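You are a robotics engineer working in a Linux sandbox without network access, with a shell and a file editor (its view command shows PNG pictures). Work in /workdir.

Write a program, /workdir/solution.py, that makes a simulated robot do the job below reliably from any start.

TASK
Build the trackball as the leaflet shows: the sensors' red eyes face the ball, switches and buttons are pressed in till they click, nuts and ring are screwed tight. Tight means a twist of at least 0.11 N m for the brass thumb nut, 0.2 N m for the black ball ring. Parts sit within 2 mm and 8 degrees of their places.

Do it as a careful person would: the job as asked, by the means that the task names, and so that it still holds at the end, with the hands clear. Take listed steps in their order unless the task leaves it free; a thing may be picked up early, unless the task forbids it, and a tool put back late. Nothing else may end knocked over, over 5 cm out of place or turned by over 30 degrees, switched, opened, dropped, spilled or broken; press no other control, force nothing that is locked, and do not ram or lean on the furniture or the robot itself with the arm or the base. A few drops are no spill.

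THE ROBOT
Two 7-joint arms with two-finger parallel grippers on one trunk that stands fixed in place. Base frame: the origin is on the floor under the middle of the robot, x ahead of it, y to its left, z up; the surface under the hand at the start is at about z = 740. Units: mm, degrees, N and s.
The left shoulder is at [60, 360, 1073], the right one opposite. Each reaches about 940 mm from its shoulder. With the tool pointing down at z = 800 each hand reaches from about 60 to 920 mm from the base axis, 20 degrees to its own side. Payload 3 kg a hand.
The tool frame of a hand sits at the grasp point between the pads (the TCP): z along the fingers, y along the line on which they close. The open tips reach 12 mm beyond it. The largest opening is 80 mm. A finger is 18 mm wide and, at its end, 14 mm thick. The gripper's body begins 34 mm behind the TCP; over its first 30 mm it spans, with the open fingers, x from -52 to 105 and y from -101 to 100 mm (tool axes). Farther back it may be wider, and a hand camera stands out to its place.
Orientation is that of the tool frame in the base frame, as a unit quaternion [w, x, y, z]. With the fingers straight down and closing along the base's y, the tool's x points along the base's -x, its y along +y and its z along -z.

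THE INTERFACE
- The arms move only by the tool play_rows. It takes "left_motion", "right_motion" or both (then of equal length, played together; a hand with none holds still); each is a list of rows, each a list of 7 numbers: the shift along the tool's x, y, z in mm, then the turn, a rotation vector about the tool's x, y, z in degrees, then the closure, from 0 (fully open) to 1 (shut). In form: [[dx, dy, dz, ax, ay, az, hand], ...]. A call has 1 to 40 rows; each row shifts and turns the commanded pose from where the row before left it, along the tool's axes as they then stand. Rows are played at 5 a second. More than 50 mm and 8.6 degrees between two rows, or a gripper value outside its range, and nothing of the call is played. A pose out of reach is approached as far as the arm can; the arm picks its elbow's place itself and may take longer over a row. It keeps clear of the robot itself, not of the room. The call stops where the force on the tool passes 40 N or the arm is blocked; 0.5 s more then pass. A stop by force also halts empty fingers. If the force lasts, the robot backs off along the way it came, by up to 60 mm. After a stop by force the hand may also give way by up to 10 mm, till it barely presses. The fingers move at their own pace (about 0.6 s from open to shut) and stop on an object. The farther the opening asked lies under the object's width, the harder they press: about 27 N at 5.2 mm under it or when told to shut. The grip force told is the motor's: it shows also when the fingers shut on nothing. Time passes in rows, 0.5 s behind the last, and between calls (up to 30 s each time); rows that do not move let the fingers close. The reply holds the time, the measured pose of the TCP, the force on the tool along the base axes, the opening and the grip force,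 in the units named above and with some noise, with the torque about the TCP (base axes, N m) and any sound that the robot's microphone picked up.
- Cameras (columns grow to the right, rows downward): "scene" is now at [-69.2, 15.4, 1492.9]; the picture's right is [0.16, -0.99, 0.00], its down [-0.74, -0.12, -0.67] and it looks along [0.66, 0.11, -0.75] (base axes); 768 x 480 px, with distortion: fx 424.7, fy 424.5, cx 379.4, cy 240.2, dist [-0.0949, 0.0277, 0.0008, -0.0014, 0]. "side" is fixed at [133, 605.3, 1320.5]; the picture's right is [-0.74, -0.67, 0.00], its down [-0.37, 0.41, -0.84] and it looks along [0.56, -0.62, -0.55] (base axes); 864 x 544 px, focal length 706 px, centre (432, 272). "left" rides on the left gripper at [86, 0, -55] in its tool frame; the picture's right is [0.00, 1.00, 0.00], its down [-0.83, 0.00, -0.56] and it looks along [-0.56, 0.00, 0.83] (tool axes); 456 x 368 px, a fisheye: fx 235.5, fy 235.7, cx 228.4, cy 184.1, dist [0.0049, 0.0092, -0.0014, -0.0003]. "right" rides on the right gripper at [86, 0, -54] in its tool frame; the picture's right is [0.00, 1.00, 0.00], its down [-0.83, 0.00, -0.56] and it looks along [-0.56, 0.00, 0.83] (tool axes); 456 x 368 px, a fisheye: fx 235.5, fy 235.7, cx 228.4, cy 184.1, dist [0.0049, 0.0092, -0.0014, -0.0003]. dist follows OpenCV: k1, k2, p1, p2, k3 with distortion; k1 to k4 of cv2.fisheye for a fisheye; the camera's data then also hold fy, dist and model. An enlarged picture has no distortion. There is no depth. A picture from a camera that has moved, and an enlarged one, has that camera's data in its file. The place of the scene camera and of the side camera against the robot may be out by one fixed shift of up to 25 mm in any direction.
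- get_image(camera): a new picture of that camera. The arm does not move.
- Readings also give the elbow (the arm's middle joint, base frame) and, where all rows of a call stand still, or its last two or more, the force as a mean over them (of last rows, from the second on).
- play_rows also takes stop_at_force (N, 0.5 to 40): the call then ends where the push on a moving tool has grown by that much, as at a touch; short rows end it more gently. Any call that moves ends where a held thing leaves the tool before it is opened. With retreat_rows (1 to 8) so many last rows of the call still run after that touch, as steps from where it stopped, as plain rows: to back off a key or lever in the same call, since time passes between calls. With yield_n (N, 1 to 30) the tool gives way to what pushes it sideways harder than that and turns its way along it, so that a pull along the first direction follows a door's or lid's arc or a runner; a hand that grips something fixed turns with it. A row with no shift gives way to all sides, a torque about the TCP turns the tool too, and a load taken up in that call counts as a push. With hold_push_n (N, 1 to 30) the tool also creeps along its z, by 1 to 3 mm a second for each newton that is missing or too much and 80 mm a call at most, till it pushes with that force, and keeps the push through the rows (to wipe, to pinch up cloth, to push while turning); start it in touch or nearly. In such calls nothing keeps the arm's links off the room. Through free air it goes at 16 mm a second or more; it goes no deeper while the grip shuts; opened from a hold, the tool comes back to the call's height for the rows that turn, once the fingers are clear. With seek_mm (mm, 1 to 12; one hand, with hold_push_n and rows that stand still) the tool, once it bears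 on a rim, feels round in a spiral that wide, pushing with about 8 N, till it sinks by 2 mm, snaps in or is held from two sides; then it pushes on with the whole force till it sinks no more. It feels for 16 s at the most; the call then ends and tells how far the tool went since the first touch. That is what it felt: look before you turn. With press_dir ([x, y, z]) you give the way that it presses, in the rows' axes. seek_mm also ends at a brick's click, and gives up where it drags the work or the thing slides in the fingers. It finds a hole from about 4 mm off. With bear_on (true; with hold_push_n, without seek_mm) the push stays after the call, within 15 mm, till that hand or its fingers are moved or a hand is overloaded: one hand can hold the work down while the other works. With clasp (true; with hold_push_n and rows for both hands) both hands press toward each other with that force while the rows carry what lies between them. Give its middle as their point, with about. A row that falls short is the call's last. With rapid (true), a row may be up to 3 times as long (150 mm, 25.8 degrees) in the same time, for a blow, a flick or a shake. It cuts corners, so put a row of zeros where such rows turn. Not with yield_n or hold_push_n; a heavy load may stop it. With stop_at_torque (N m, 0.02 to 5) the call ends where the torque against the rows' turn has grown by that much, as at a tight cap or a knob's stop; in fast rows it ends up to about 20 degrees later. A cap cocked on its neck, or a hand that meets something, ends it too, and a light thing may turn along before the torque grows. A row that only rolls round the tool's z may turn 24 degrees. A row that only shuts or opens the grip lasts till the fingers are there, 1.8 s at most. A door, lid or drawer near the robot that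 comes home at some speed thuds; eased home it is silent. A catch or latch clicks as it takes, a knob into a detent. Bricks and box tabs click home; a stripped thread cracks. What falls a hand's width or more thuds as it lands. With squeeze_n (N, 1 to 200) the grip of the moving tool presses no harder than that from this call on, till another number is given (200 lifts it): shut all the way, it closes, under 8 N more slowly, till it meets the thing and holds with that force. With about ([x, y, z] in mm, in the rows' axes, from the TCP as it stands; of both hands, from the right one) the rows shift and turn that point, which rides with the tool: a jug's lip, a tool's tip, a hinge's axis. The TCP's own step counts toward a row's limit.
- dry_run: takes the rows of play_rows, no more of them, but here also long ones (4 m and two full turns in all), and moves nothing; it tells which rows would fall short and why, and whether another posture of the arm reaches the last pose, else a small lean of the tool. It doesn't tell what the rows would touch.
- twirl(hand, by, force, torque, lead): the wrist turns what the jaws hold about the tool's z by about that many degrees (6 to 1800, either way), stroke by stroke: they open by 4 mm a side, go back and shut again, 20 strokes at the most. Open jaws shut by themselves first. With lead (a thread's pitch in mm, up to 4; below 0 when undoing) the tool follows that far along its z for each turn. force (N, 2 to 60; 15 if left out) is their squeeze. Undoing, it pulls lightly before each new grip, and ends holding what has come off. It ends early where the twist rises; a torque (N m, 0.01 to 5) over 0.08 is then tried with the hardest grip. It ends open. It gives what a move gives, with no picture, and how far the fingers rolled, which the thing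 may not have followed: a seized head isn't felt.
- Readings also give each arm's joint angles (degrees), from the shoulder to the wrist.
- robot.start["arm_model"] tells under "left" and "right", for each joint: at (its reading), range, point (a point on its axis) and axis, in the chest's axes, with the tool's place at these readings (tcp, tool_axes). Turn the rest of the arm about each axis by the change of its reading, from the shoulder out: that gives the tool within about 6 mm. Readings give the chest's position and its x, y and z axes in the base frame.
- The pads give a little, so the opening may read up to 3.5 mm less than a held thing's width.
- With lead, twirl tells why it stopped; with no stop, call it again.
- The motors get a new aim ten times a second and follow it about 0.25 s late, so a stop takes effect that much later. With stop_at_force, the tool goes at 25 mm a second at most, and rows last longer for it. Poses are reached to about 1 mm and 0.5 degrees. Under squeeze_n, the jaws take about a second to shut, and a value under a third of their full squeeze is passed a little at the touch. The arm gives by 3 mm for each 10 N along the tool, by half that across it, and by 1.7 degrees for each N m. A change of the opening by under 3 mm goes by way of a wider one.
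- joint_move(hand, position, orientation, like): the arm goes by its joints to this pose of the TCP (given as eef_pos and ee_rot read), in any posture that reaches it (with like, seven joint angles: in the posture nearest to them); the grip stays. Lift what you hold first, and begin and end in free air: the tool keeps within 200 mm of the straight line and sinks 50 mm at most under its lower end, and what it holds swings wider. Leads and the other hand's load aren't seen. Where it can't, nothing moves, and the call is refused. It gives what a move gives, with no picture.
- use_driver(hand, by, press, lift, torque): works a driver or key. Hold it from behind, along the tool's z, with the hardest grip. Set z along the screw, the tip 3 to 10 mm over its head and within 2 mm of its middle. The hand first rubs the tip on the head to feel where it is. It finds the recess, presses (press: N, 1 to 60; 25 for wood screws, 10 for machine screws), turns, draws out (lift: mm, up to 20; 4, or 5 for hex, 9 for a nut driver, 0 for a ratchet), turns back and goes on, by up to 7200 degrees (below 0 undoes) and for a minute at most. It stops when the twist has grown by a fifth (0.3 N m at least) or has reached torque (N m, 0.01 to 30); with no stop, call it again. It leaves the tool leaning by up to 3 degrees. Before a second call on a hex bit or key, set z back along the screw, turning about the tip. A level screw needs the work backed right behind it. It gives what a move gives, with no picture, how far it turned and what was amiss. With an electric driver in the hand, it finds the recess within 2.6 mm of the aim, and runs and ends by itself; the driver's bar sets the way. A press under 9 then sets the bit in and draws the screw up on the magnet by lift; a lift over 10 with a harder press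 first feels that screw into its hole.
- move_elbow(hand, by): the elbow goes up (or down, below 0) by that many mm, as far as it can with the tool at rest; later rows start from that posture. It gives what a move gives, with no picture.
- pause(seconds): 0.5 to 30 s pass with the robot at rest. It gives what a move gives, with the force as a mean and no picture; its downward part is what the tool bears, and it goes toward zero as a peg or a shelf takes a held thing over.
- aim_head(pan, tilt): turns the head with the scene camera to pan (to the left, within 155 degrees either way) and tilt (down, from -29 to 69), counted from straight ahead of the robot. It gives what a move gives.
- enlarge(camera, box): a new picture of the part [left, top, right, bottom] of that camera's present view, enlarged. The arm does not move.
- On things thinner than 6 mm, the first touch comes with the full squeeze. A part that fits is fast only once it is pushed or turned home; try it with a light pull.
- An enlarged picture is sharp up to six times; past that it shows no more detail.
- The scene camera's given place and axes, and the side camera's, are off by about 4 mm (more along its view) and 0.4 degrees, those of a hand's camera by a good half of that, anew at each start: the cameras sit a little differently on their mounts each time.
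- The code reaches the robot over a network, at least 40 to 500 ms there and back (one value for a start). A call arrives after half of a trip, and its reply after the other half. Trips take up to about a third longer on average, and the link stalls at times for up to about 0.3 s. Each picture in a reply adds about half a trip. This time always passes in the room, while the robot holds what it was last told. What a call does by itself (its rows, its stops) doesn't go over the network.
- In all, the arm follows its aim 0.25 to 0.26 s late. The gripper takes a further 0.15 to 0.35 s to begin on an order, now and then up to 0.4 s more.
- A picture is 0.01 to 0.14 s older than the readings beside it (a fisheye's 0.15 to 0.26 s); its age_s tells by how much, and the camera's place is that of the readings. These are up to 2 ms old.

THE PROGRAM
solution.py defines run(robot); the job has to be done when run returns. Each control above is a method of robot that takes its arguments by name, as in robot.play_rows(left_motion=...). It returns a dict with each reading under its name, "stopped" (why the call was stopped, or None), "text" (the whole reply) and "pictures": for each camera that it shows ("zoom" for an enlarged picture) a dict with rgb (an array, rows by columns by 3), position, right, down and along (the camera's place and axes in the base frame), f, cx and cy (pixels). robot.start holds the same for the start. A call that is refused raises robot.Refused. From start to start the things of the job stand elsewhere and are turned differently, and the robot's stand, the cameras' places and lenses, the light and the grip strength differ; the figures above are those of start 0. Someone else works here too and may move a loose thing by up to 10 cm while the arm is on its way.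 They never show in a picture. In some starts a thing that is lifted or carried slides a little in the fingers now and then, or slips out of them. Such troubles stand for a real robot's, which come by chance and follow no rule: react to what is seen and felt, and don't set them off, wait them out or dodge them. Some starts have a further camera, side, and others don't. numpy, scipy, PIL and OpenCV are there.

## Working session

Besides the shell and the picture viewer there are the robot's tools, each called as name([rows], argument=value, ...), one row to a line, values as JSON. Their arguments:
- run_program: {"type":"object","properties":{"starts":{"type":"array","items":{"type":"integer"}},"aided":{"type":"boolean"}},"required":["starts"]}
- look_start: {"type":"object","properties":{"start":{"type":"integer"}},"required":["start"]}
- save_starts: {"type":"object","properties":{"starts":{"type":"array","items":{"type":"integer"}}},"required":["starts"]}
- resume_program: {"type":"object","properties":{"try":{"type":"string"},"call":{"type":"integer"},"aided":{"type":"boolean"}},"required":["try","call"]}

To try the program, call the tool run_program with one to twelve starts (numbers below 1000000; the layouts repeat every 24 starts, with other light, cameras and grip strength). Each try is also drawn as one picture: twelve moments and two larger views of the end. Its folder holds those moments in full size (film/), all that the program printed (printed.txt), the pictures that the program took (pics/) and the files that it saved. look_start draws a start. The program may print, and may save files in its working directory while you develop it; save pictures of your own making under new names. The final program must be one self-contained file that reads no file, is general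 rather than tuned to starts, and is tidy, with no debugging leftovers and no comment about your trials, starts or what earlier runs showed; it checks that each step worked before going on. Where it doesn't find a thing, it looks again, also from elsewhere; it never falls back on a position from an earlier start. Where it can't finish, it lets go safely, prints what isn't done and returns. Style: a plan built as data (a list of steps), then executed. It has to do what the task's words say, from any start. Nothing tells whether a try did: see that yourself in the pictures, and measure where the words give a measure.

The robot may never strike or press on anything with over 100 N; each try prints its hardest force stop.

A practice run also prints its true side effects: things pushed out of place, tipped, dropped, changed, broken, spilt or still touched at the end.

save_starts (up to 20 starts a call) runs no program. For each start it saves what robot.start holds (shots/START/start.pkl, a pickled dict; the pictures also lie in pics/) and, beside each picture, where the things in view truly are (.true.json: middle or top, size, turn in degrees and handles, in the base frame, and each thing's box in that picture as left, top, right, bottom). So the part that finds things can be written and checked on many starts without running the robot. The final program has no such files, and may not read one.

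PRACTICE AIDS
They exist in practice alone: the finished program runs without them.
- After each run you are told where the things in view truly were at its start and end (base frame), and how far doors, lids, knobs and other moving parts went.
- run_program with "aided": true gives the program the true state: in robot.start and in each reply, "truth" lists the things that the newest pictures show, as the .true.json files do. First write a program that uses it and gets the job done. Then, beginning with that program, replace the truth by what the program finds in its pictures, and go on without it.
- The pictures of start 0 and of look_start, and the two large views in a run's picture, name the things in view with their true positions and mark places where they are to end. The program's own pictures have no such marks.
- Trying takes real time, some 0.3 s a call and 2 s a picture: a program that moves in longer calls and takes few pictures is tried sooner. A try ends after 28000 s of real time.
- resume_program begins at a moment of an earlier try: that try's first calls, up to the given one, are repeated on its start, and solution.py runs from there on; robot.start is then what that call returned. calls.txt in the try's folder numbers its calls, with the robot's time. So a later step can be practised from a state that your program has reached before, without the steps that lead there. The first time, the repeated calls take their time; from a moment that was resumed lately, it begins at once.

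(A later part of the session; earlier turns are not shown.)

```bash
cd /workdir/dev; ls; wc -l src/*; cat mkp.sh mkd.sh mkdrop.sh; cat ed.py; cat tr.sh
```

```text
Ms.pkl
an4.py
an4b.py
base0.json
base1.json
benches.pkl
cal.pkl
collect016.py
dump.py
e1.py
e10.py
e11.py
e12.py
e13.py
e2.py
e3.py
e4.py
e5.py
e6.py
e7.py
e8.py
e9.py
ed.py
fing.py
fit0.py
fitbase.py
fitbase2.py
fitparts.py
grip.py
meas.py
meas2.py
mk.sh
mkd.sh
mkdrop.sh
mkp.sh
mont.py
mounts.pkl
o0.txt
o1.txt
o2.txt
o5.txt
perview.pkl
pm.py
pm2.py
prog.py
rl.py
rp.py
sheet.py
src
src_020
t1.py
t10.py
t11.py
t12.py
t13.py
t14.py
t15.py
t16.py
t17.py
t18.py
t19.py
t2.py
t20.py
t21.py
t22.py
t23.py
t24.py
t3.py
t4.py
t5.py
t6.py
t7.py
t8.py
t8x.py
t9.py
tl.py
tr.sh
vt.py
x1.py
xlib.py
  181 src/a_geom.py
  183 src/b_models.py
  254 src/c_vision.py
  160 src/d_hand.py
  228 src/e_bench.py
  158 src/f_planner.py
  440 src/g_assembler.py
   33 src/h_plan.py
   71 src/z_dev.py
   44 src/z_drop.txt
 1752 total
#!/bin/bash
# builds dev/prog.py from dev/src/*.py
cat /workdir/dev/src/[a-y]_*.py > /workdir/dev/prog.py
#!/bin/bash
# dev build: program + hook -> solution.py
bash /workdir/dev/mkp.sh; cat /workdir/dev/prog.py /workdir/dev/src/z_dev.py > /workdir/solution.py; cd /workdir; python3 -c "import solution"
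#!/bin/bash
bash /workdir/dev/mkp.sh; cat /workdir/dev/prog.py /workdir/dev/src/z_dev.py /workdir/dev/src/z_drop.txt > /workdir/solution.py; cd /workdir; python3 -c "import solution"
import glob
def _find(a):
    hits=[f for f in sorted(glob.glob('/workdir/dev/src/*.py')) if a in open(f).read()]
    assert len(hits)==1,(a,hits); s=open(hits[0]).read(); assert s.count(a)==1,(a,s.count(a)); return hits[0],s
def sub(a,b):
    f,s=_find(a); open(f,'w').write(s.replace(a,b))
def between(a,z,b):
    "replaces from a up to (not including) z"
    f,s=_find(a); i=s.index(a); j=s.index(z,i+1) if z else len(s); open(f,'w').write(s[:i]+b+s[j:])
#!/bin/bash
# tr.sh run start from to
f=/workdir/runs/$1_start$2/trace.txt; [ -f $f ] || f=/workdir/runs/$1_start$2/printed.txt
sed -E "s/ ?(left|right) joints allow a turn about the tool's z of: \[[^]]*\]//; s/\| stops so far[^|]*//" $f | grep -vE '^t[0-9]' | grep -vE '\{\} \[.*w [0-9.]+ *$' | grep -vE "squeeze_n': 200\} \[.*w [0-9.]+ *$" | awk -v a=${3:-0} -v b=${4:-99999} '{n=substr($1,2)+0; if(n>=a&&n<=b)print}' | cut -c1-${5:-210}
```

```bash
cd /workdir/dev/src; cat a_geom.py b_models.py
```

```text
"""Builds the trackball with two arms, guided by the cameras on the hands.

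Units are mm, degrees, N and N m; a pose is a 4 x 4 matrix. The file reads from the bottom up:
PLAN lists the steps of the leaflet, Assembler carries them out, Planner chooses grips and paths,
Bench keeps track of where things are, Hand drives one arm, and the functions at the top measure
poses by fitting the outlines of simple solid models to pictures.
"""
import copy
from collections import Counter
from dataclasses import dataclass
from functools import lru_cache
from itertools import chain, islice

import cv2
import numpy as np
from numpy.linalg import inv, norm
from scipy.spatial import ConvexHull
from scipy.spatial.transform import Rotation


# ---------------------------------------------------------------- frames

X, Y, Z = np.eye(3)


def frame(rotation=np.eye(3), origin=(0, 0, 0)):
    pose = np.eye(4)
    pose[:3, :3], pose[:3, 3] = rotation, origin
    return pose


def shift(x=0, y=0, z=0):
    return frame(origin=(x, y, z))


def turn(axis, degrees=1):
    return frame(cv2.Rodrigues(np.radians(np.asarray(axis, float) * degrees))[0])


def about(point, motion):
    """The motion, carried out about a point instead of the origin."""
    return shift(*point) @ motion @ shift(*-point)


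def moved(pose, points):
    return points @ np.swapaxes(pose[..., :3, :3], -1, -2) + pose[..., None, :3, 3]


def rotation_vector(pose):
    return Rotation.from_matrix(pose[..., :3, :3]).as_rotvec(degrees=True)


def angle(a, b):
    return np.degrees(np.arctan2(norm(np.cross(a, b), axis=-1), np.sum(a * b, -1)))


def swing(a, b):
    """The shortest turn that takes direction a to direction b."""
    return turn(unit(np.cross(a, b)), angle(a, b))


def heading(vector):
    return np.degrees(np.arctan2(vector[..., 1], vector[..., 0]))


def unit(vector):
    return vector / max(norm(vector), 1e-9)


def wrap(degrees):
    return (degrees + 180) % 360 - 180


def spins(step, span=360):
    return [turn(Z, a) for a in np.arange(0, span, step)]


# ---------------------------------------------------------------- solid models

def box(x0, x1, y0, y1, z0, z1):
    return np.array([(x, y, z) for x in (x0, x1) for y in (y0, y1) for z in (z0, z1)], float)


def lathe(*profile, sides=24):
    a = np.arange(sides) * 2 * np.pi / sides
    return np.vstack([np.c_[r * np.cos(a), r * np.sin(a), np.full(sides, z)] for r, z in profile])


def disc(radius, z, x=0, y=0):
    return lathe((radius, z - 0.1), (radius, z), sides=32 if radius > 10 else 16) + (x, y, 0)


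def sphere(radius, count=300):
    z = np.linspace(-1, 1, count)
    a = np.arange(count) * np.pi * (3 - np.sqrt(5))
    return radius * np.c_[np.sqrt(1 - z * z) * np.cos(a), np.sqrt(1 - z * z) * np.sin(a), z]


def slab(half_x, half_y, radius, z0, z1):
    corners = lathe((radius, z0), (radius, z1), sides=16 if radius > 2 else 4)
    spread = box(radius - half_x, half_x - radius, radius - half_y, half_y - radius, 0, 0)[::2]
    points = (corners[:, None] + spread).reshape(-1, 3)
    return points[ConvexHull(points).vertices]


# How a solid differs from what lies round it: weights on log R, G and B, of which the best counts.
LIGHT, DARK = (0.4, 0.4, 0.2), (-0.2, -0.6, -0.2)
TONES = {
    "light": [LIGHT, (1, 0, 0), (1, 0, 0)],
    "groove": [LIGHT, (1, 0, 0), (1, 0, 0)],
    "raised": [LIGHT] * 3,
    "dark": [DARK] * 3,
    "hole": [DARK] * 3,
    "gap": [(-1.5, 2, -0.5), LIGHT, LIGHT],
    "green": [(-1.2, 1.2, 0)] * 3,
    "blue": [(-0.3, -0.7, 1)] * 3,
    "teal": [(-1, 0.2, 0.8)] * 3,
    "red": [(1, -0.7, -0.3)] * 3,
    "yellow": [(0.7, 0.3, -1)] * 3,
    "glossy": [(0.7, 0.3, -1), (-0.1, -0.3, -0.1), (0.16, 0.16, 0.08)],
    "grey": [(1, -1.4, 0.4), (0.16, 0.16, 0.08), (-0.16, -0.16, -0.08)],
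    "black": [(1.5, -2, 0.5), DARK, DARK],
    "white": [LIGHT, (0.8, 0.8, 0.4), (1, -1.4, 0.4)],
    "unseen": [(0, 0, 0)] * 3,
}


class Shape:
    """Convex solids, each given as its corner points and a tone."""

    def __init__(self, solids):
        faces = [np.unique(ConvexHull(points).equations.round(4), axis=0) for points, _ in solids]
        self.points = np.vstack([points for points, _ in solids])
        self.planes = np.vstack(faces)
        self.point_counts = [len(points) for points, _ in solids]
        self.plane_counts = [len(planes) for planes in faces]
        self.tones = [tone for _, tone in solids]
        self.up = Z

    def at(self, pose):
        other = copy.copy(self)
        normals = self.planes[:, :3] @ pose[:3, :3].T
        other.planes = np.c_[normals, self.planes[:, 3] - normals @ pose[:3, 3]]
        other.points, other.up = moved(pose, self.points), pose[:3, :3] @ self.up
        return other

    def plus(self, others):
        total = copy.copy(self)
        for other in others:
            total.points = np.vstack([total.points, other.points])
            total.planes = np.vstack([total.planes, other.planes])
            total.point_counts = total.point_counts + other.point_counts
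            total.plane_counts = total.plane_counts + other.plane_counts
            total.tones = total.tones + other.tones
        return total

    def solids(self):
        """The corner points and the planes of each solid."""
        return zip(np.split(self.points, np.cumsum(self.point_counts)[:-1]),
                   np.split(self.planes, np.cumsum(self.plane_counts)[:-1]))

    def skin(self, spacing):
        """Points spread over the surface."""
        found = [self.points]
        for points, planes in self.solids():
            lines = [np.linspace(a, b, int((b - a) / spacing) + 2) for a, b in zip(points.min(0), points.max(0))]
            cloud = np.stack(np.meshgrid(*lines), -1).reshape(-1, 3)
            outside = (cloud @ planes[:, :3].T + planes[:, 3]).max(1)
            found.append(cloud[(outside < 0.1) & (outside > -0.6 * spacing)])
        return np.vstack(found)

    def first_hit(self, origin, rays):
        """For each ray the solid that it meets first (-1 for none) and how far along."""
        slope = (self.planes[:, :3] @ rays.T).astype(np.float32) + 1e-12
        reach = -(self.planes[:, :3] @ origin + self.planes[:, 3]).astype(np.float32)[:, None] / slope
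        starts = np.cumsum([0] + self.plane_counts[:-1])
        enter = np.maximum.reduceat(np.where(slope < 0, reach, 0), starts)
        leave = np.minimum.reduceat(np.where(slope > 0, reach, np.inf), starts)
        enter[enter >= leave] = np.inf
        distance = enter.min(0)
        return np.where(np.isfinite(distance), enter.argmin(0), -1), distance


def gripper(opening, inner=None):
    """The gripper in its tool frame, fingers first. With inner, the pads fill the way that they close."""
    near = (opening if inner is None else inner) / 2 + 0.1
    half, fingers = opening / 2, []
    tip = [(x * side, z) for x, z in ((8.6, -5.6), (8.6, 8.1), (7.55, 10.55), (5.1, 11.6)) for side in (1, -1)]
    arm = ((8.1, -5.6), (15.8, -5.6), (17.3, -25), (29.4, -25), (17.3, -35), (29.4, -35))
    for side in (1, -1):
        fingers += [(np.array([(x, side * y, z) for x, z in tip for y in (near, half + 9.6)]), "dark"),
                    (np.array([(x, side * (half + y), z) for x, z in tip for y in (9.6, 14.4)]), "unseen"),
                    (np.array([(x, side * (half + y), z) for y, z in arm for x in (8.6, -8.6)]), "unseen")]
    return Shape(fingers)


PALM = Shape([(box(-24, 24, -101, 101, -100, -35), "unseen")])
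HAND_BODY = PALM.plus([Shape([
    (box(-52, -24, -17, 17, -82, -44), "unseen"),
    (np.array([(x, y, z) for x, z in ((24, -50), (87, -46), (105, -72), (24, -95)) for y in (-14, 14)]), "unseen"),
    (lathe((50, -100), (60, -260), sides=12), "unseen")])])


def roller_cradles(height, tone):
    walls = [box(-9.9, 9.9, 17.6, 18.9, 0, height), box(7.65, 9.9, 11.5, 18.9, 0, height),
             box(-9.9, -7.65, 11.5, 18.9, 0, height), box(-9.9, 9.9, 11.5, 18.9, 0, 3.2)]
    return Shape([(wall * (1, side, 1), tone) for wall in walls for side in (1, -1)])


def wheel_fork(height, tone):
    return Shape([(box(-5.4, 5.4, 6 * side, 14 * side, 0, height), tone) for side in (1, -1)])


def round_ball(bearing, radius):
    """A frame on the chassis at this bearing and distance from the ball's axis, its x pointing outward."""
    return shift(26) @ turn(Z, bearing) @ shift(radius)


# The chassis, from the middle of its plate's top, with x toward the ball.
PLATE_HEIGHT = 12.4
STUDS = [(-67, 0), (66, 38), (66, -38)]
SOCKETS = [(-34, 30), (-34, -30)]
POST = Shape([(lathe((4.5, 0), (4.5, 22), sides=16), "dark"),
              (lathe((2.5, 22), (2.5, 31.5), (1.5, 32.5), sides=12), "grey")])
CHASSIS = Shape([(slab(78.7, 50.7, 9.2, -9.6, 0), "dark"), (slab(22, 45, 2, 0, 0.3) + (-32, 0, 0), "green")]).plus(
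    [Shape([(box(-7.3, 7.3, -12.25, 12.25, 0, 5.8), "raised")]).at(shift(*place)) for place in SOCKETS]
    + [Shape([(box(-6.45, 6.45, -11.35, 11.35, 0, 8.7), "raised")]).at(round_ball(a, 36.9)) for a in (60, -60)]
    + [roller_cradles(11.4, "raised").at(round_ball(a, 20.5)) for a in (0, 120, 240)]
    + [wheel_fork(20.2, "raised").at(shift(-34))]
    + [POST.at(shift(*place)) for place in STUDS])

# The work board, from the point on its mat under the wheel's holder.
TABLE_HEIGHT, MAT_THICKNESS = 740, 7
ON_ITS_SIDE = turn(X, 90)
RACKS = {"roller": [shift(x, 0, 11.8) @ ON_ITS_SIDE for x in (-68, -116, -164)],
         "wheel": [shift(0, 0, 15.8) @ ON_ITS_SIDE]}
HOLDERS = Shape([(slab(42, 18, 5, 0, 9.6) + (-95, 87, 0), "dark"), (slab(20, 20, 5, 0, 7.7) + (1, 87, 0), "dark")]).plus(
    [roller_cradles(10.6, "dark").at(shift(rack[0, 3])) for rack in RACKS["roller"]] + [wheel_fork(19.4, "dark")])
MAT = Shape([(slab(250, 280, 8, -MAT_THICKNESS, 0) + (40, -118, 0), "green")])
RIMS = Shape([(box(-205, 285, y - 3.5, y + 3.5, 0, 4.5), "unseen") for y in (158.5, -394.5)])
LEAFLET = Shape([(np.array([(x, y, z) for x, z in ((93, 0), (237, 260), (290, 260), (290, 0)) for y in (-330, 94)]),
                  "unseen")])
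BOARD = HOLDERS.plus([MAT, RIMS, LEAFLET])


# ---------------------------------------------------------------- the parts

DOWN = turn(Y, 180)
HALF_TURNS = [np.eye(4), turn(Z, 180), turn(X, 180), turn(Y, 180)]


def tilts(step, most):
    """Turns that point z evenly in all directions up to this far from upright."""
    counts = {a: max(1, round(360 * np.sin(np.radians(a)) / step)) for a in np.arange(0, most + 1, step)}
    return [spin @ turn(X, a) for a, count in counts.items() for spin in spins(360 / count)]


@dataclass(frozen=True, eq=False)
class Grip:
    pose: np.ndarray       # the tool's axes at the point of the part that lies between the pads
    width: float
    depth: float = 8       # how far beyond the TCP that point lies
    fitting: bool = True   # whether the part can be fitted in this grip
    lean: float = 180      # how far the tool may swing about the line on which it closes
    cost: float = 0


@dataclass(frozen=True, eq=False)
class Kind:
    """A kind of part. Its frame lies in its middle, or in the top of the cover."""
    name: str
    count: int
    shape: Shape
    grips: list
    attitudes: list    # the orientations to try when looking for it
    rests: list        # its directions that may point up when it is set down, the fitted one first
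    same: list         # turns that make no difference
    colour: tuple = () # if it has a clear one: the range of hue, the least saturation and brightness
    is_round: bool = True

    @property
    def radius(self):
        return norm(self.shape.points, axis=1).max()

    def tilt(self, pose):
        """How far the part is from the attitude in which it is fitted."""
        return 0 if self.name == "ball" else abs(angle(pose[:3, 2], Z) - angle(self.rests[0], Z))

    def squared(self, pose):
        """The same pose, with a round part rolled so that its y points as high as it can."""
        if self.name == "ball":
            return shift(*pose[:3, 3])
        return pose @ turn(Z, heading(pose[2]) - 90) if self.is_round else pose

    def nearest(self, seat, pose):
        """Of all poses in which the part sits in a seat, the one nearest to this pose."""
        if self.name == "ball":
            return frame(pose[:3, :3], seat[:3, 3])
        twins = [seat @ twin for twin in self.same]
        if self.is_round:
            twins = [frame((swing(pose[:3, 2], twin[:3, 2]) @ pose)[:3, :3], seat[:3, 3]) for twin in twins]
        return min(twins, key=lambda twin: norm(rotation_vector(inv(twin) @ pose)))


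def block_grips(height, across_x, across_y):
    square = [Grip(shift(z=z) @ turn(Z, yaw) @ DOWN, width, fitting=z > 0, cost=cost)
              for z in (height, -2) for yaw, width, cost in ((90, across_x, 0), (0, across_y, 12))]
    width = lambda yaw: across_x * abs(np.sin(np.radians(yaw))) + across_y * np.cos(np.radians(yaw))
    return square + [Grip(turn(Z, yaw) @ DOWN, width(yaw), fitting=False, cost=40) for yaw in (-60, -30, 30, 60)]


UPRIGHT = [np.eye(4)]
BLOCK_RESTS = [Z, X, -X, Y, -Y, -Z]
BLOCK_ATTITUDES = ([spin @ rest for rest in (np.eye(4), turn(X, 90), turn(Y, 90)) for spin in spins(10, 180)]
                   + [tilt @ spin for tilt in tilts(22.5, 90)[1:] for spin in spins(22.5, 180)])

ROLLER = Kind(
    "roller", 3,
    Shape([(lathe((5, -11.2), (5, 11.2)), "grey")]
          + [(lathe((6.7, 11.2), (7, 11.5), (7, 15.6), (6.7, 15.9)) * (1, 1, end), "grey") for end in (1, -1)]
          + [(disc(5.85, 16) * (1, 1, end), "red") for end in (1, -1)]),
    [Grip(turn(X, 90) @ turn(Z, 90), 10, 7, lean=0)],
    [spin @ ON_ITS_SIDE for spin in spins(10, 180)] + tilts(15, 75), [Y], HALF_TURNS[::2])
WHEEL = Kind(
    "wheel", 1,
    Shape([(lathe((13, -4.5), (14, -3.5), (14, 3.5), (13, 4.5), sides=32), "grey"),
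           (lathe((2.5, -10.8), (2.5, 10.8), sides=12), "grey"), (disc(9.5, 4.6), "white"), (disc(9.5, -4.5), "white")]),
    [Grip(shift(y=10) @ turn(X, 90), 9, lean=0), Grip(turn(X, 90) @ turn(Z, 90), 28, fitting=False)],
    ROLLER.attitudes, [Y], HALF_TURNS[::2])
SENSOR = Kind(
    "sensor", 2,
    Shape([(slab(8.9, 3.9, 0.35, -10.1, 10.1), "blue"),
           (np.array([(x, y, z) for x, y in ((-4, 2.6), (4, 2.6), (0, -3)) for z in (10.1, 10.2)]), "light"),
           (moved(shift(0, -3.9, 3.6) @ turn(X, 90), lathe((3.8, 0), (3.8, 0.45), sides=16)), "red")]),
    block_grips(7.5, 18, 8), BLOCK_ATTITUDES, BLOCK_RESTS, UPRIGHT, (203, 250, 0.36, 40), is_round=False)
SWITCH = Kind(
    "switch", 2,
    Shape([(slab(9.8, 4.8, 0.3, -7.2, 7.1), "teal"), (box(-2.4, 2.4, -1.4, 1.4, 7.1, 8.6), "light"),
           (box(-7, 7, -3, 3, -8.5, -7.2), "unseen")]),
    block_grips(3, 20, 10), BLOCK_ATTITUDES, BLOCK_RESTS, HALF_TURNS[:2], (172, 200, 0.42, 115), is_round=False)
COVER = Kind(
    "cover", 1,
    Shape([(slab(79.1, 51.1, 9.1, -23.4, 0), "white"), (lathe((24.5, 0), (24.5, 3.3), sides=32) + (26, 0, 0), "unseen"),
           (disc(22.7, 3.4, 26), "hole"), (box(-48.45, -19.55, -6, 6, 0, 0.1), "hole"),
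           (box(-72, 72, -44, 44, -25.5, -23.4), "unseen")]
          + [(disc(2.95, 0.1, *place), "hole") for place in STUDS]
          + [(disc(12.15, 0.1, *place), "hole") for place in SOCKETS]),
    [Grip(shift(26, y, -3) @ DOWN, 30, lean=12) for y in (35.8, -35.8)], spins(5), [Z], UPRIGHT, is_round=False)
NUT = Kind(
    "nut", 3,
    Shape([(lathe((5.8, -9.1), (5.8, -3)), "yellow"), (lathe((5.8, -3), (8.9, -0.9), (8.9, 7.9), (5.2, 9)), "yellow")]),
    [Grip(shift(z=3.5) @ DOWN, 17.8)], tilts(15, 180), [Z, Y, -Z], UPRIGHT, (25, 85, 0.22, 35))
BALL = Kind(
    "ball", 1, Shape([(sphere(21.85), "glossy")]), [Grip(DOWN, 44, 6)], UPRIGHT, [Z], UPRIGHT, (25, 70, 0.45, 90))
RING = Kind(
    "ring", 1,
    Shape([(lathe((29.4, -5), (29.4, 3.2), sides=48), "black"), (disc(20.8, 3.3), "gap")]),
    [Grip(DOWN, 58.5, 9.5, lean=36)], tilts(12, 36), [Z], UPRIGHT)
BUTTON = Kind(
    "button", 2,
    Shape([(lathe((10, -8.7), (11.65, -7), (11.65, -1.5)), "red"),
           (lathe((13.55, -1.5), (13.85, -1.2), (13.85, 7.25), (12.5, 8.8), sides=32), "red"), (disc(10.2, 8.9), "groove")]),
    [Grip(shift(z=3.5) @ DOWN, 27.8)], tilts(15, 180), [Z, Y, -Z], UPRIGHT, (-20, 18, 0.4, 70))
KINDS = [COVER, BALL, RING, BUTTON, SENSOR, SWITCH, NUT, WHEEL, ROLLER]
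```

```bash
cd /workdir/dev/src; cat c_vision.py d_hand.py
```

```text
# ---------------------------------------------------------------- measuring in pictures

class View:
    """A picture without distortion, with its camera's pose and the gripper that blocks part of it."""

    def __init__(self, rgb, pose, focal, centre, blockers=()):
        self.rgb, self.pose, self.focal, self.centre = rgb, pose, focal, np.asarray(centre, float)
        self.blockers = list(blockers)
        self.origin = pose[:3, 3]
        self.size = np.array(rgb.shape[1::-1])
        self.smooth = cv2.GaussianBlur(rgb.astype(np.float32), (0, 0), 0.8) + 20

    def local(self, points):
        return (points - self.origin) @ self.pose[:3, :3]

    def project(self, points):
        local = self.local(points)
        return self.focal * local[..., :2] / np.maximum(local[..., 2:], 1) + self.centre

    def rays(self, pixels):
        return np.c_[(pixels - self.centre) / self.focal, np.ones(len(pixels))] @ self.pose[:3, :3].T

    def at_height(self, pixels, z):
        rays = self.rays(pixels)
        return self.origin + rays * (z - self.origin[2]) / rays[:, 2:]

    def scale(self, points):
        """Pixels per mm at these points."""
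        return self.focal / np.maximum(self.local(points)[..., 2], 1)

    def shows(self, pixels, border=4):
        return np.all((pixels > border) & (pixels < self.size - 1 - border), -1)

    def sample(self, pixels):
        pixels = pixels.astype(np.float32)
        return cv2.remap(self.smooth, pixels[..., 0], pixels[..., 1], cv2.INTER_LINEAR,
                         borderMode=cv2.BORDER_REPLICATE)

    def matrix(self):
        """From directions in the base frame to homogeneous pixels."""
        return np.vstack([np.c_[self.focal * np.eye(2), self.centre], Z]) @ self.pose[:3, :3].T

    def silhouette(self, shapes, grown=0):
        """The pixels that these shapes cover, grown by some pixels."""
        mask = np.zeros(self.rgb.shape[:2], np.uint8)
        for shape in shapes:
            for points, _ in shape.solids():
                cv2.fillConvexPoly(mask, cv2.convexHull(self.project(points).astype(np.int32)), 1)
        return cv2.dilate(mask, np.ones((2 * grown + 1,) * 2)) > 0


def mosaic(tiles):
    """Joins pictures taken from one place into one that looks straight down. Returns it and its valid pixels."""
    origin, zoom = tiles[0].origin, 1.2
    rgb, valid = np.zeros((840, 1100, 3), np.float32), np.zeros((840, 1100), bool)
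    layout = (frame((turn(Z, 90) @ DOWN)[:3, :3], origin), zoom * (origin[2] - TABLE_HEIGHT),
              (550, zoom * (980 - origin[0])), tiles[0].blockers)
    blank = View(rgb, *layout)
    for tile in tiles:
        layers = np.dstack([tile.rgb, ~tile.silhouette(tile.blockers, 8)]).astype(np.float32)
        layers = cv2.warpPerspective(layers, blank.matrix() @ inv(tile.matrix()), blank.size)
        shown = layers[..., 3] > 0.99
        shared = shown & valid
        gain = np.median((rgb[shared] + 1) / (layers[shared][:, :3] + 1)) if shared.any() else 1
        rgb[shown & ~valid] = gain * layers[shown & ~valid][:, :3]
        valid |= shown
    rgb[~valid] = np.median(rgb[valid], axis=0)
    return View(rgb, *layout), valid


def blobs(mask, radius):
    """The pixels at which a mask has spots of about this radius, each with a score of up to 1."""
    inner, outer = (cv2.GaussianBlur(mask.astype(np.float32), (0, 0), k * radius) for k in (0.45, 1.3))
    score = (inner - 1.6 * outer) / 0.5
    peaks = (score > 0.2) & (score == cv2.dilate(score, np.ones((int(radius) | 1,) * 2)))
    return np.argwhere(peaks)[:, ::-1], score[peaks]


def outline(view, shape, scenery, spacing, clipped=True):
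    """Points on the visible outlines of a shape's solids, with their normals in the picture and tones."""
    points, normals, owners = [], [], []
    for index, (solid, _) in enumerate(shape.solids()):
        if shape.tones[index] == "unseen" or view.local(solid)[:, 2].min() < 10:
            continue
        pixels = view.project(solid)
        ring = cv2.convexHull(pixels.astype(np.float32), returnPoints=False)[:, 0]
        ring = np.append(ring, ring[0])
        sides = np.diff(pixels[ring], axis=0)
        lengths = np.hypot(*sides.T) + 1e-9
        ends = np.cumsum(lengths)
        along = np.arange(spacing / 2, ends[-1], spacing)
        side = np.searchsorted(ends, along)
        rest = ((ends[side] - along) / lengths[side])[:, None]
        points.append(solid[ring[side]] * rest + solid[ring[side + 1]] * (1 - rest))
        normals.append(sides[side, ::-1] * (1, -1) / lengths[side, None])
        owners.append(np.full(len(side), index))
    if not points:
        return np.zeros((0, 3)), np.zeros((0, 2)), np.zeros(0, str)
    points, normals, owners = np.vstack(points), np.vstack(normals), np.concatenate(owners)
    if clipped:
        keep = view.shows(view.project(points))
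        points, normals, owners = points[keep], normals[keep], owners[keep]
    pixels, scale = view.project(points), view.scale(points)
    everything = shape.plus(scenery)
    tones = np.array(everything.tones + ["nothing"])
    inner, _ = everything.first_hit(view.origin, view.rays(pixels - normals * 0.1 * scale[:, None]))
    outer, depth = everything.first_hit(view.origin, view.rays(pixels + normals * (1 + scale[:, None] / 3)))
    drop = depth - view.focal / scale
    keep = (inner == owners) & (tones[outer] != tones[owners]) & (drop > np.where(tones[owners] == "raised", 2, -4))
    wall = np.sum((view.project(points - shape.up) - pixels) * normals, 1) < -0.1 * scale
    keep &= ~(wall & np.isin(tones[owners], ("hole", "gap")))
    return points[keep], normals[keep], tones[owners[keep]]


def find_edges(view, pixels, normals, tones, reach):
    """How far along each normal the matching edge lies, in pixels, and whether there is one."""
    steps = np.arange(-np.ceil(reach) - 3, np.ceil(reach) + 3.5)
    line = pixels[:, None] + steps[:, None] * normals[:, None]
    across = 1.5 * normals[:, None, ::-1] * (1, -1)
    colours = (view.sample(line - across) + view.sample(line) + view.sample(line + across)) / 3
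    weights = np.array([TONES[tone] for tone in tones], np.float32).transpose(0, 2, 1)
    drop = (np.log(colours[:, 1:-3] / colours[:, 3:-1]) @ weights).max(2)
    here = drop[:, 1:-1]
    peaks = np.where((here >= drop[:, :-2]) & (here > drop[:, 2:]), here, 0)
    best = np.argmax(peaks * np.exp(-0.8 * (steps[3:-3] / reach) ** 2), 1)
    near = colours[np.arange(len(best))[:, None], best[:, None] + np.arange(7)]
    slope = (((near[:, :-2] - near[:, 2:]) / near[:, 3:4]) @ weights).max(2).clip(1e-4) ** 3
    offset = steps[3:-3][best] + slope @ np.arange(-2, 3) / slope.sum(1)
    return offset, peaks[np.arange(len(best)), best] > 0.05


@dataclass
class Fit:
    pose: np.ndarray
    matched: int
    total: int

    @property
    def quality(self):
        return self.matched / (self.total + 4)

    @property
    def merit(self):
        return self.matched - 0.55 * self.total


def refine(views, shape, pose, doubt, reaches, scenery=(), axes=np.eye(3), spacing=7):
    """Moves a pose till the shape's outlines lie on the edges in the views.

    doubt holds how far the pose may be out: three shifts and three turns, along the given axes.
    reaches holds, for each round, how far in mm an edge is looked for. Besides the pose, the fit
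    allows for outlines that look a little fat, and for a small drift of all views but the last.
    """
    drifts = np.repeat([0.003 * norm(view.origin - pose[:3, 3]) for view in views[:-1]] + [0.01], 2)
    stiffness = np.diag(1 / np.square([*doubt[:3], *np.radians(doubt[3:]), 0.08, *drifts]))
    state = np.zeros(len(stiffness))
    matched = total = 0
    for reach in reaches:
        placed, seen, total = shape.at(pose), [], 0
        for index, view in enumerate(views):
            points, normals, tones = outline(view, placed, [*view.blockers, *scenery], spacing)
            total += len(points)
            if len(points):
                slack = np.zeros((len(points), len(state) - 6))
                slack[:, 0], slack[:, 1 + 2 * index:3 + 2 * index] = 1, normals
                scale = np.median(view.scale(points))
                pixels = view.project(points) + normals * scale * (slack @ state[6:])[:, None]
                offset, found = find_edges(view, pixels, normals, tones, max(reach * scale, 2.5))
                edges = pixels + offset[:, None] * normals
                seen.append((view, scale, *(a[found] for a in (moved(inv(pose), points), normals, edges, slack))))
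        for softness in (0.5, 0.3, 0.2):
            matrix, vector, matched = stiffness.copy(), -stiffness @ state, 0
            for view, scale, local, normals, edges, slack in seen:
                points = moved(pose, local)
                pixels = view.project(points)
                misfit = np.sum((edges - pixels) * normals, 1) / view.scale(points) - slack @ state[6:]
                inward = -np.sum(normals * (pixels - view.centre), 1) / view.focal
                push = np.c_[normals, inward] @ view.pose[:3, :3].T
                slopes = np.c_[push @ axes, np.cross(points - pose[:3, 3], push) @ axes, slack]
                trust = 1 / (1 + (misfit / max(softness * reach, 0.15, 0.5 / scale)) ** 2) ** 2
                trust *= min(scale, 6) ** 2 * 40 / (len(points) + 20)
                matrix += (slopes.T * trust) @ slopes
                vector += (slopes.T * trust) @ misfit
                matched += np.sum(abs(misfit) < 0.2 + 0.8 / scale)
            step = np.linalg.solve(matrix, vector)
            state += step
            pose = shift(*axes @ step[:3]) @ about(pose[:3, 3], turn(axes @ np.degrees(step[3:6]))) @ pose
    return Fit(pose, int(matched), total)


def grid(centre, spans, step):
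    lines = [c + step * np.arange(-(span // step), span // step + 1) for c, span in zip(centre, spans)]
    return np.stack(np.meshgrid(*lines), -1).reshape(-1, 3)


def edge_maps(view, zoom, corner, size):
    """A function that tells, for a tone and one of 16 directions, where a shrunk picture has such edges."""
    small = cv2.resize(view.smooth, None, fx=zoom, fy=zoom, interpolation=cv2.INTER_AREA)
    small = cv2.warpAffine(small, np.c_[np.eye(2), -corner], tuple(size), borderMode=cv2.BORDER_REPLICATE)
    slopes = np.stack([cv2.Sobel(np.log(small), cv2.CV_32F, dx, 1 - dx, scale=0.25) for dx in (1, 0)])

    @lru_cache(maxsize=None)
    def edge_map(tone, direction):
        dx, dy = slopes @ np.array(sorted(set(TONES[tone])), np.float32).T
        strength = np.hypot(dx, dy) + 1e-6
        cosine = -(dx * np.cos(direction * np.pi / 8) + dy * np.sin(direction * np.pi / 8)) / strength
        response = (cosine.clip(0) ** 6 * np.tanh(strength / 0.25)).max(2).astype(np.float32)
        return (response + cv2.dilate(response, np.ones((3, 3)))) / 2

    return edge_map


def search(views, shape, turns, centres, step, overhead=False):
    """Yields, for one likely place after the other, a pose of a shape in each of these orientations, the best first."""
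    radius, anchor = norm(shape.points, axis=1).max(), centres.mean(0)
    scores = np.zeros((len(turns), len(centres)), np.float32)
    for view in views:
        if overhead:
            anchor[:2] = view.origin[:2]
        zoom = 1 / (view.scale(anchor) * step)
        spacing = min(radius / 9, 2 * step) * view.scale(anchor)
        margin = int(2 * radius / step) + 4
        spots = np.round((view.project(centres) + 0.5) * zoom - 0.5).astype(int)
        low = spots.min(0)
        columns, rows = np.ptp(spots, axis=0) + 1
        edge_map = edge_maps(view, zoom, low - margin, np.array([columns, rows]) + 2 * margin)
        for score, rotation in zip(scores, turns):
            points, normals, tones = outline(view, shape.at(shift(*anchor) @ rotation), [], spacing, False)
            points, normals, tones = (a[tones != "groove"] for a in (points, normals, tones))
            offsets = np.round((view.project(points) - view.project(anchor)) * zoom).astype(int) + margin
            directions = np.round(heading(normals) / 22.5).astype(int) % 16
            votes = np.zeros((rows, columns), np.float32)
            for (x, y), tone, direction in zip(offsets.clip(0, 2 * margin), tones, directions):
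                votes += edge_map(tone, direction)[y:y + rows, x:x + columns]
            score += votes[spots[:, 1] - low[1], spots[:, 0] - low[0]] / (len(points) + 4)
    while True:
        poses = [shift(*centres[scores[i].argmax()]) @ turns[i] for i in np.argsort(-scores.max(1))]
        yield poses
        scores[:, norm(centres - poses[0][:3, 3], axis=1) < radius] = 0


def recognise(views, kind, guess, span, scenery=()):
    """The best pose of a part of this kind within span of a guess, whichever way it lies."""
    step = max(1.3, kind.radius / 30, 1.2 / max(view.scale(guess) for view in views))
    fit_from = lambda pose, reaches: refine(views, kind.shape, pose, (5, 5, 5, 12, 12, 12), reaches, scenery)
    poses = next(search(views, kind.shape, kind.attitudes, grid(guess, (span, span, 10), step), step))
    poses = poses[:3] + [pose for pose in poses[3:] if kind.tilt(pose) < 35][:1] + [
        pose for pose in poses[3:] if 35 < kind.tilt(pose) < 100][:1]
    best = max((fit_from(pose, (2 * step, 1.5 * step, step, 0.6)) for pose in poses), key=lambda fit: fit.merit)
    if kind.attitudes is BLOCK_ATTITUDES:
        best = max((fit_from(best.pose @ flip, (1.2, 0.6)) for flip in HALF_TURNS), key=lambda fit: fit.merit)
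    return best


# ---------------------------------------------------------------- one arm

class Setback(Exception):
    """Something did not go as planned; the message tells what was seen or felt."""


def tool_yaw(pose):
    upright = pose @ DOWN
    return np.degrees(np.arctan2(upright[..., 1, 0] - upright[..., 0, 1], upright[..., 0, 0] + upright[..., 1, 1]))


def tool_tilt(pose):
    return angle(pose[..., :3, 2], -Z)


class Hand:
    """An arm with its gripper and the camera on it."""
    WINDING = 150    # how far the wrist is wound either way from the middle of its range

    def __init__(self, robot, side):
        self.robot, self.side = robot, side
        self.sign = 1 if side == "left" else -1
        self.shoulder = np.array([60, 360 * self.sign, 1073])
        self.reply, self.lens = robot.start, robot.start["pictures"][side]
        axes = Rotation.from_matrix(np.c_[self.lens["right"], self.lens["down"], self.lens["along"]])
        self.mount = inv(self.pose) @ frame(axes.as_matrix(), self.lens["position"])
        self.calibrated = self.clicked = False
        self.aim, self.opening = self.pose, self.width
        self.load = self.hold = None    # the thing in the fingers and its pose in the tool frame

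    @property
    def pose(self):
        w, *vector = self.reply[f"{self.side}_ee_rot"]
        return frame(Rotation.from_quat([*vector, w]).as_matrix(), self.reply[f"{self.side}_eef_pos"])

    @property
    def width(self):
        return float(np.clip(self.reply[f"{self.side}_width"], 0, 80))

    def middle_yaw(self, pose):
        return heading(pose[..., :3, 3] - self.shoulder) - 45 * self.sign

    def winding(self, pose):
        return wrap(tool_yaw(pose) - self.middle_yaw(pose))

    def posture(self, pose):
        """The distance from shoulder to wrist and, with the elbow up, how far the wrist is bent down."""
        along = pose[..., :3, 2]
        outward = (pose[..., :3, 3] - self.shoulder) * (1, 1, 0)
        outward /= norm(outward, axis=-1, keepdims=True)
        lean = np.arctan2(np.sum(along * outward, -1), -along[..., 2])
        wrist = (pose[..., :3, 3] - 207 * along - self.shoulder
                 - 88 * (np.cos(lean)[..., None] * outward + np.sin(lean)[..., None] * Z))
        stretch = norm(wrist, axis=-1)
        inner = np.arccos(((393 ** 2 + stretch ** 2 - 327 ** 2) / (2 * 393 * stretch)).clip(-1, 1))
        return stretch, 78 + np.degrees(np.arcsin(wrist[..., 2] / stretch) - inner - lean)

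    def reaches(self, pose):
        """Whether the pose is within the arm's range, short of where the other hand waits."""
        stretch, bend = self.posture(pose)
        return ((stretch > 260) & (stretch < 705) & (bend > -20) & (abs(self.winding(pose)) <= self.WINDING)
                & (pose[..., 1, 3] * self.sign > -200))

    def swivel(self):
        """How far the elbow has swung to a side, in mm."""
        across = unit(np.cross(Z, (self.pose @ shift(z=-207))[:3, 3] - self.shoulder))
        return abs((self.reply[f"{self.side}_elbow"] - self.shoulder) @ across)

    def raise_elbow(self):
        if self.swivel() > 130:
            self.reply = self.robot.move_elbow(hand=self.side, by=150)
            self.aim = self.pose

    def path(self, start, end, step=40, sweep=7):
        """The poses from start to end, with the wrist going round the way that its range allows."""
        a, b = (np.r_[pose[:3, 3], rotation_vector(swing(-Z, pose[:3, 2])), self.middle_yaw(pose) + self.winding(pose)]
                for pose in (start, end))
        count = int(max(norm((b - a)[:3]) / step, norm((b - a)[3:]) / sweep)) + 1
        return [shift(*v[:3]) @ turn(v[3:6]) @ turn(Z, v[6]) @ DOWN for v in np.linspace(a, b, count + 1)[1:]]

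    def rows(self, poses):
        changes = inv([self.aim, *poses[:-1]]) @ poses
        return np.c_[changes[:, :3, 3], rotation_vector(changes), np.full(len(poses), 1 - self.opening / 80)].tolist()

    def play(self, rows, aim, **options):
        """Plays rows that lead to an aim. Returns why they were stopped, if they were."""
        try:
            for first in range(0, len(rows), 40):
                self.reply = self.robot.play_rows(**{f"{self.side}_motion": rows[first:first + 40]}, **options)
                self.clicked |= "snap" in self.reply["text"]
                if self.reply["stopped"]:
                    break
        except self.robot.Refused as refusal:
            self.aim = self.pose
            raise Setback(f"a move was refused: {refusal}")
        miss = inv(aim) @ self.pose
        far = self.reply["stopped"] or max(*abs(miss[:3, 3]), *abs(rotation_vector(miss))) > 1.2
        self.aim = self.pose if far else aim @ shift(*0.3 * miss[:3, 3]) @ turn(rotation_vector(miss), 0.3)
        return self.reply["stopped"]

    def move(self, *goals, step=40, rest=0, **options):
        poses = [pose for start, end in zip([self.aim, *goals], goals) for pose in self.path(start, end, step)]
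        return self.play(self.rows(poses + poses[-1:] * rest), goals[-1], **options)

    def go(self, *goals, **options):
        """A move on which nothing should be met."""
        for way in (goals, goals[-1:]):
            stop = self.move(*way, **options)
            if stop:
                raise Setback(f"the {self.side} hand was stopped: {stop}")
            miss = inv(goals[-1]) @ self.pose
            if max(norm(miss[:3, 3]), norm(rotation_vector(miss))) < 3:
                return
        raise Setback(f"the {self.side} hand fell short of its aim")

    def lift(self, height, **options):
        self.go(shift(z=min(height, 6)) @ self.aim, shift(z=min(height, 16)) @ self.aim, shift(z=height) @ self.aim,
                **options)

    def roll(self, degrees, rate=22.5, **options):
        """Turns about the tool's z, clockwise from above."""
        count = int(abs(degrees) / rate) + 1
        rows = [[0, 0, 0, 0, 0, float(degrees / count), 1 - self.opening / 80]] * count
        return self.play(rows, self.aim @ turn(Z, degrees), **options)

    def set_fingers(self, opening, squeeze=200):
        self.opening = float(min(opening, 80))
        self.play([[0, 0, 0, 0, 0, 0, 1 - self.opening / 80]], self.aim, squeeze_n=squeeze)

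    def let_go(self, slack):
        self.load = self.hold = None
        self.set_fingers(self.width + slack)

    def can_follow(self, goals):
        """Asks the robot whether the arm can follow a way, which the simple test of range can't tell for a steep lean."""
        poses = [pose for start, end in zip([self.aim, *goals], goals) for pose in self.path(start, end, 80, 20)]
        reply = self.robot.dry_run(**{f"{self.side}_motion": self.rows(poses)[:40]})
        return "fall short" not in reply["text"]

    def look(self, point, radius):
        """An enlarged picture of what lies within a radius of a point."""
        camera, lens = self.pose @ self.mount, self.lens
        local, size = (point - camera[:3, 3]) @ camera[:3, :3], np.array(lens["rgb"].shape[1::-1])
        half = np.clip(lens["f"] * np.arctan(radius / norm(local)), 40, 130) * size / size[0]
        middle = (lens["cx"], lens["cy"]) + lens["f"] * np.radians(angle(local, Z)) * unit(local[:2])
        middle = middle.clip(half, size - half)
        corners = [int(value) for value in (*middle - half, *middle + half)]
        picture = self.robot.enlarge(camera=self.side, box=corners)["pictures"]["zoom"]
        blockers = [gripper(self.width).plus([PALM]).at(self.pose)]
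        return View(picture["rgb"], camera, picture["f"], (picture["cx"] - 0.5, picture["cy"] - 0.5), blockers)

    def calibrate(self):
        """Finds how the camera truly sits, from where it sees its own open fingers."""
        seen, mount = self.look(self.pose[:3, 3], 57), self.mount
        fit = refine([View(seen.rgb, mount, seen.focal, seen.centre)], gripper(self.width).at(inv(mount)), mount,
                     (2.5, 2.5, 5, 0.15, 0.15, 0.2), (6, 4, 3, 2, 1, 0.6, 0.6), axes=mount[:3, :3], spacing=4)
        if fit.quality > 0.6:
            self.mount, self.calibrated = mount @ inv(fit.pose) @ mount, True
```

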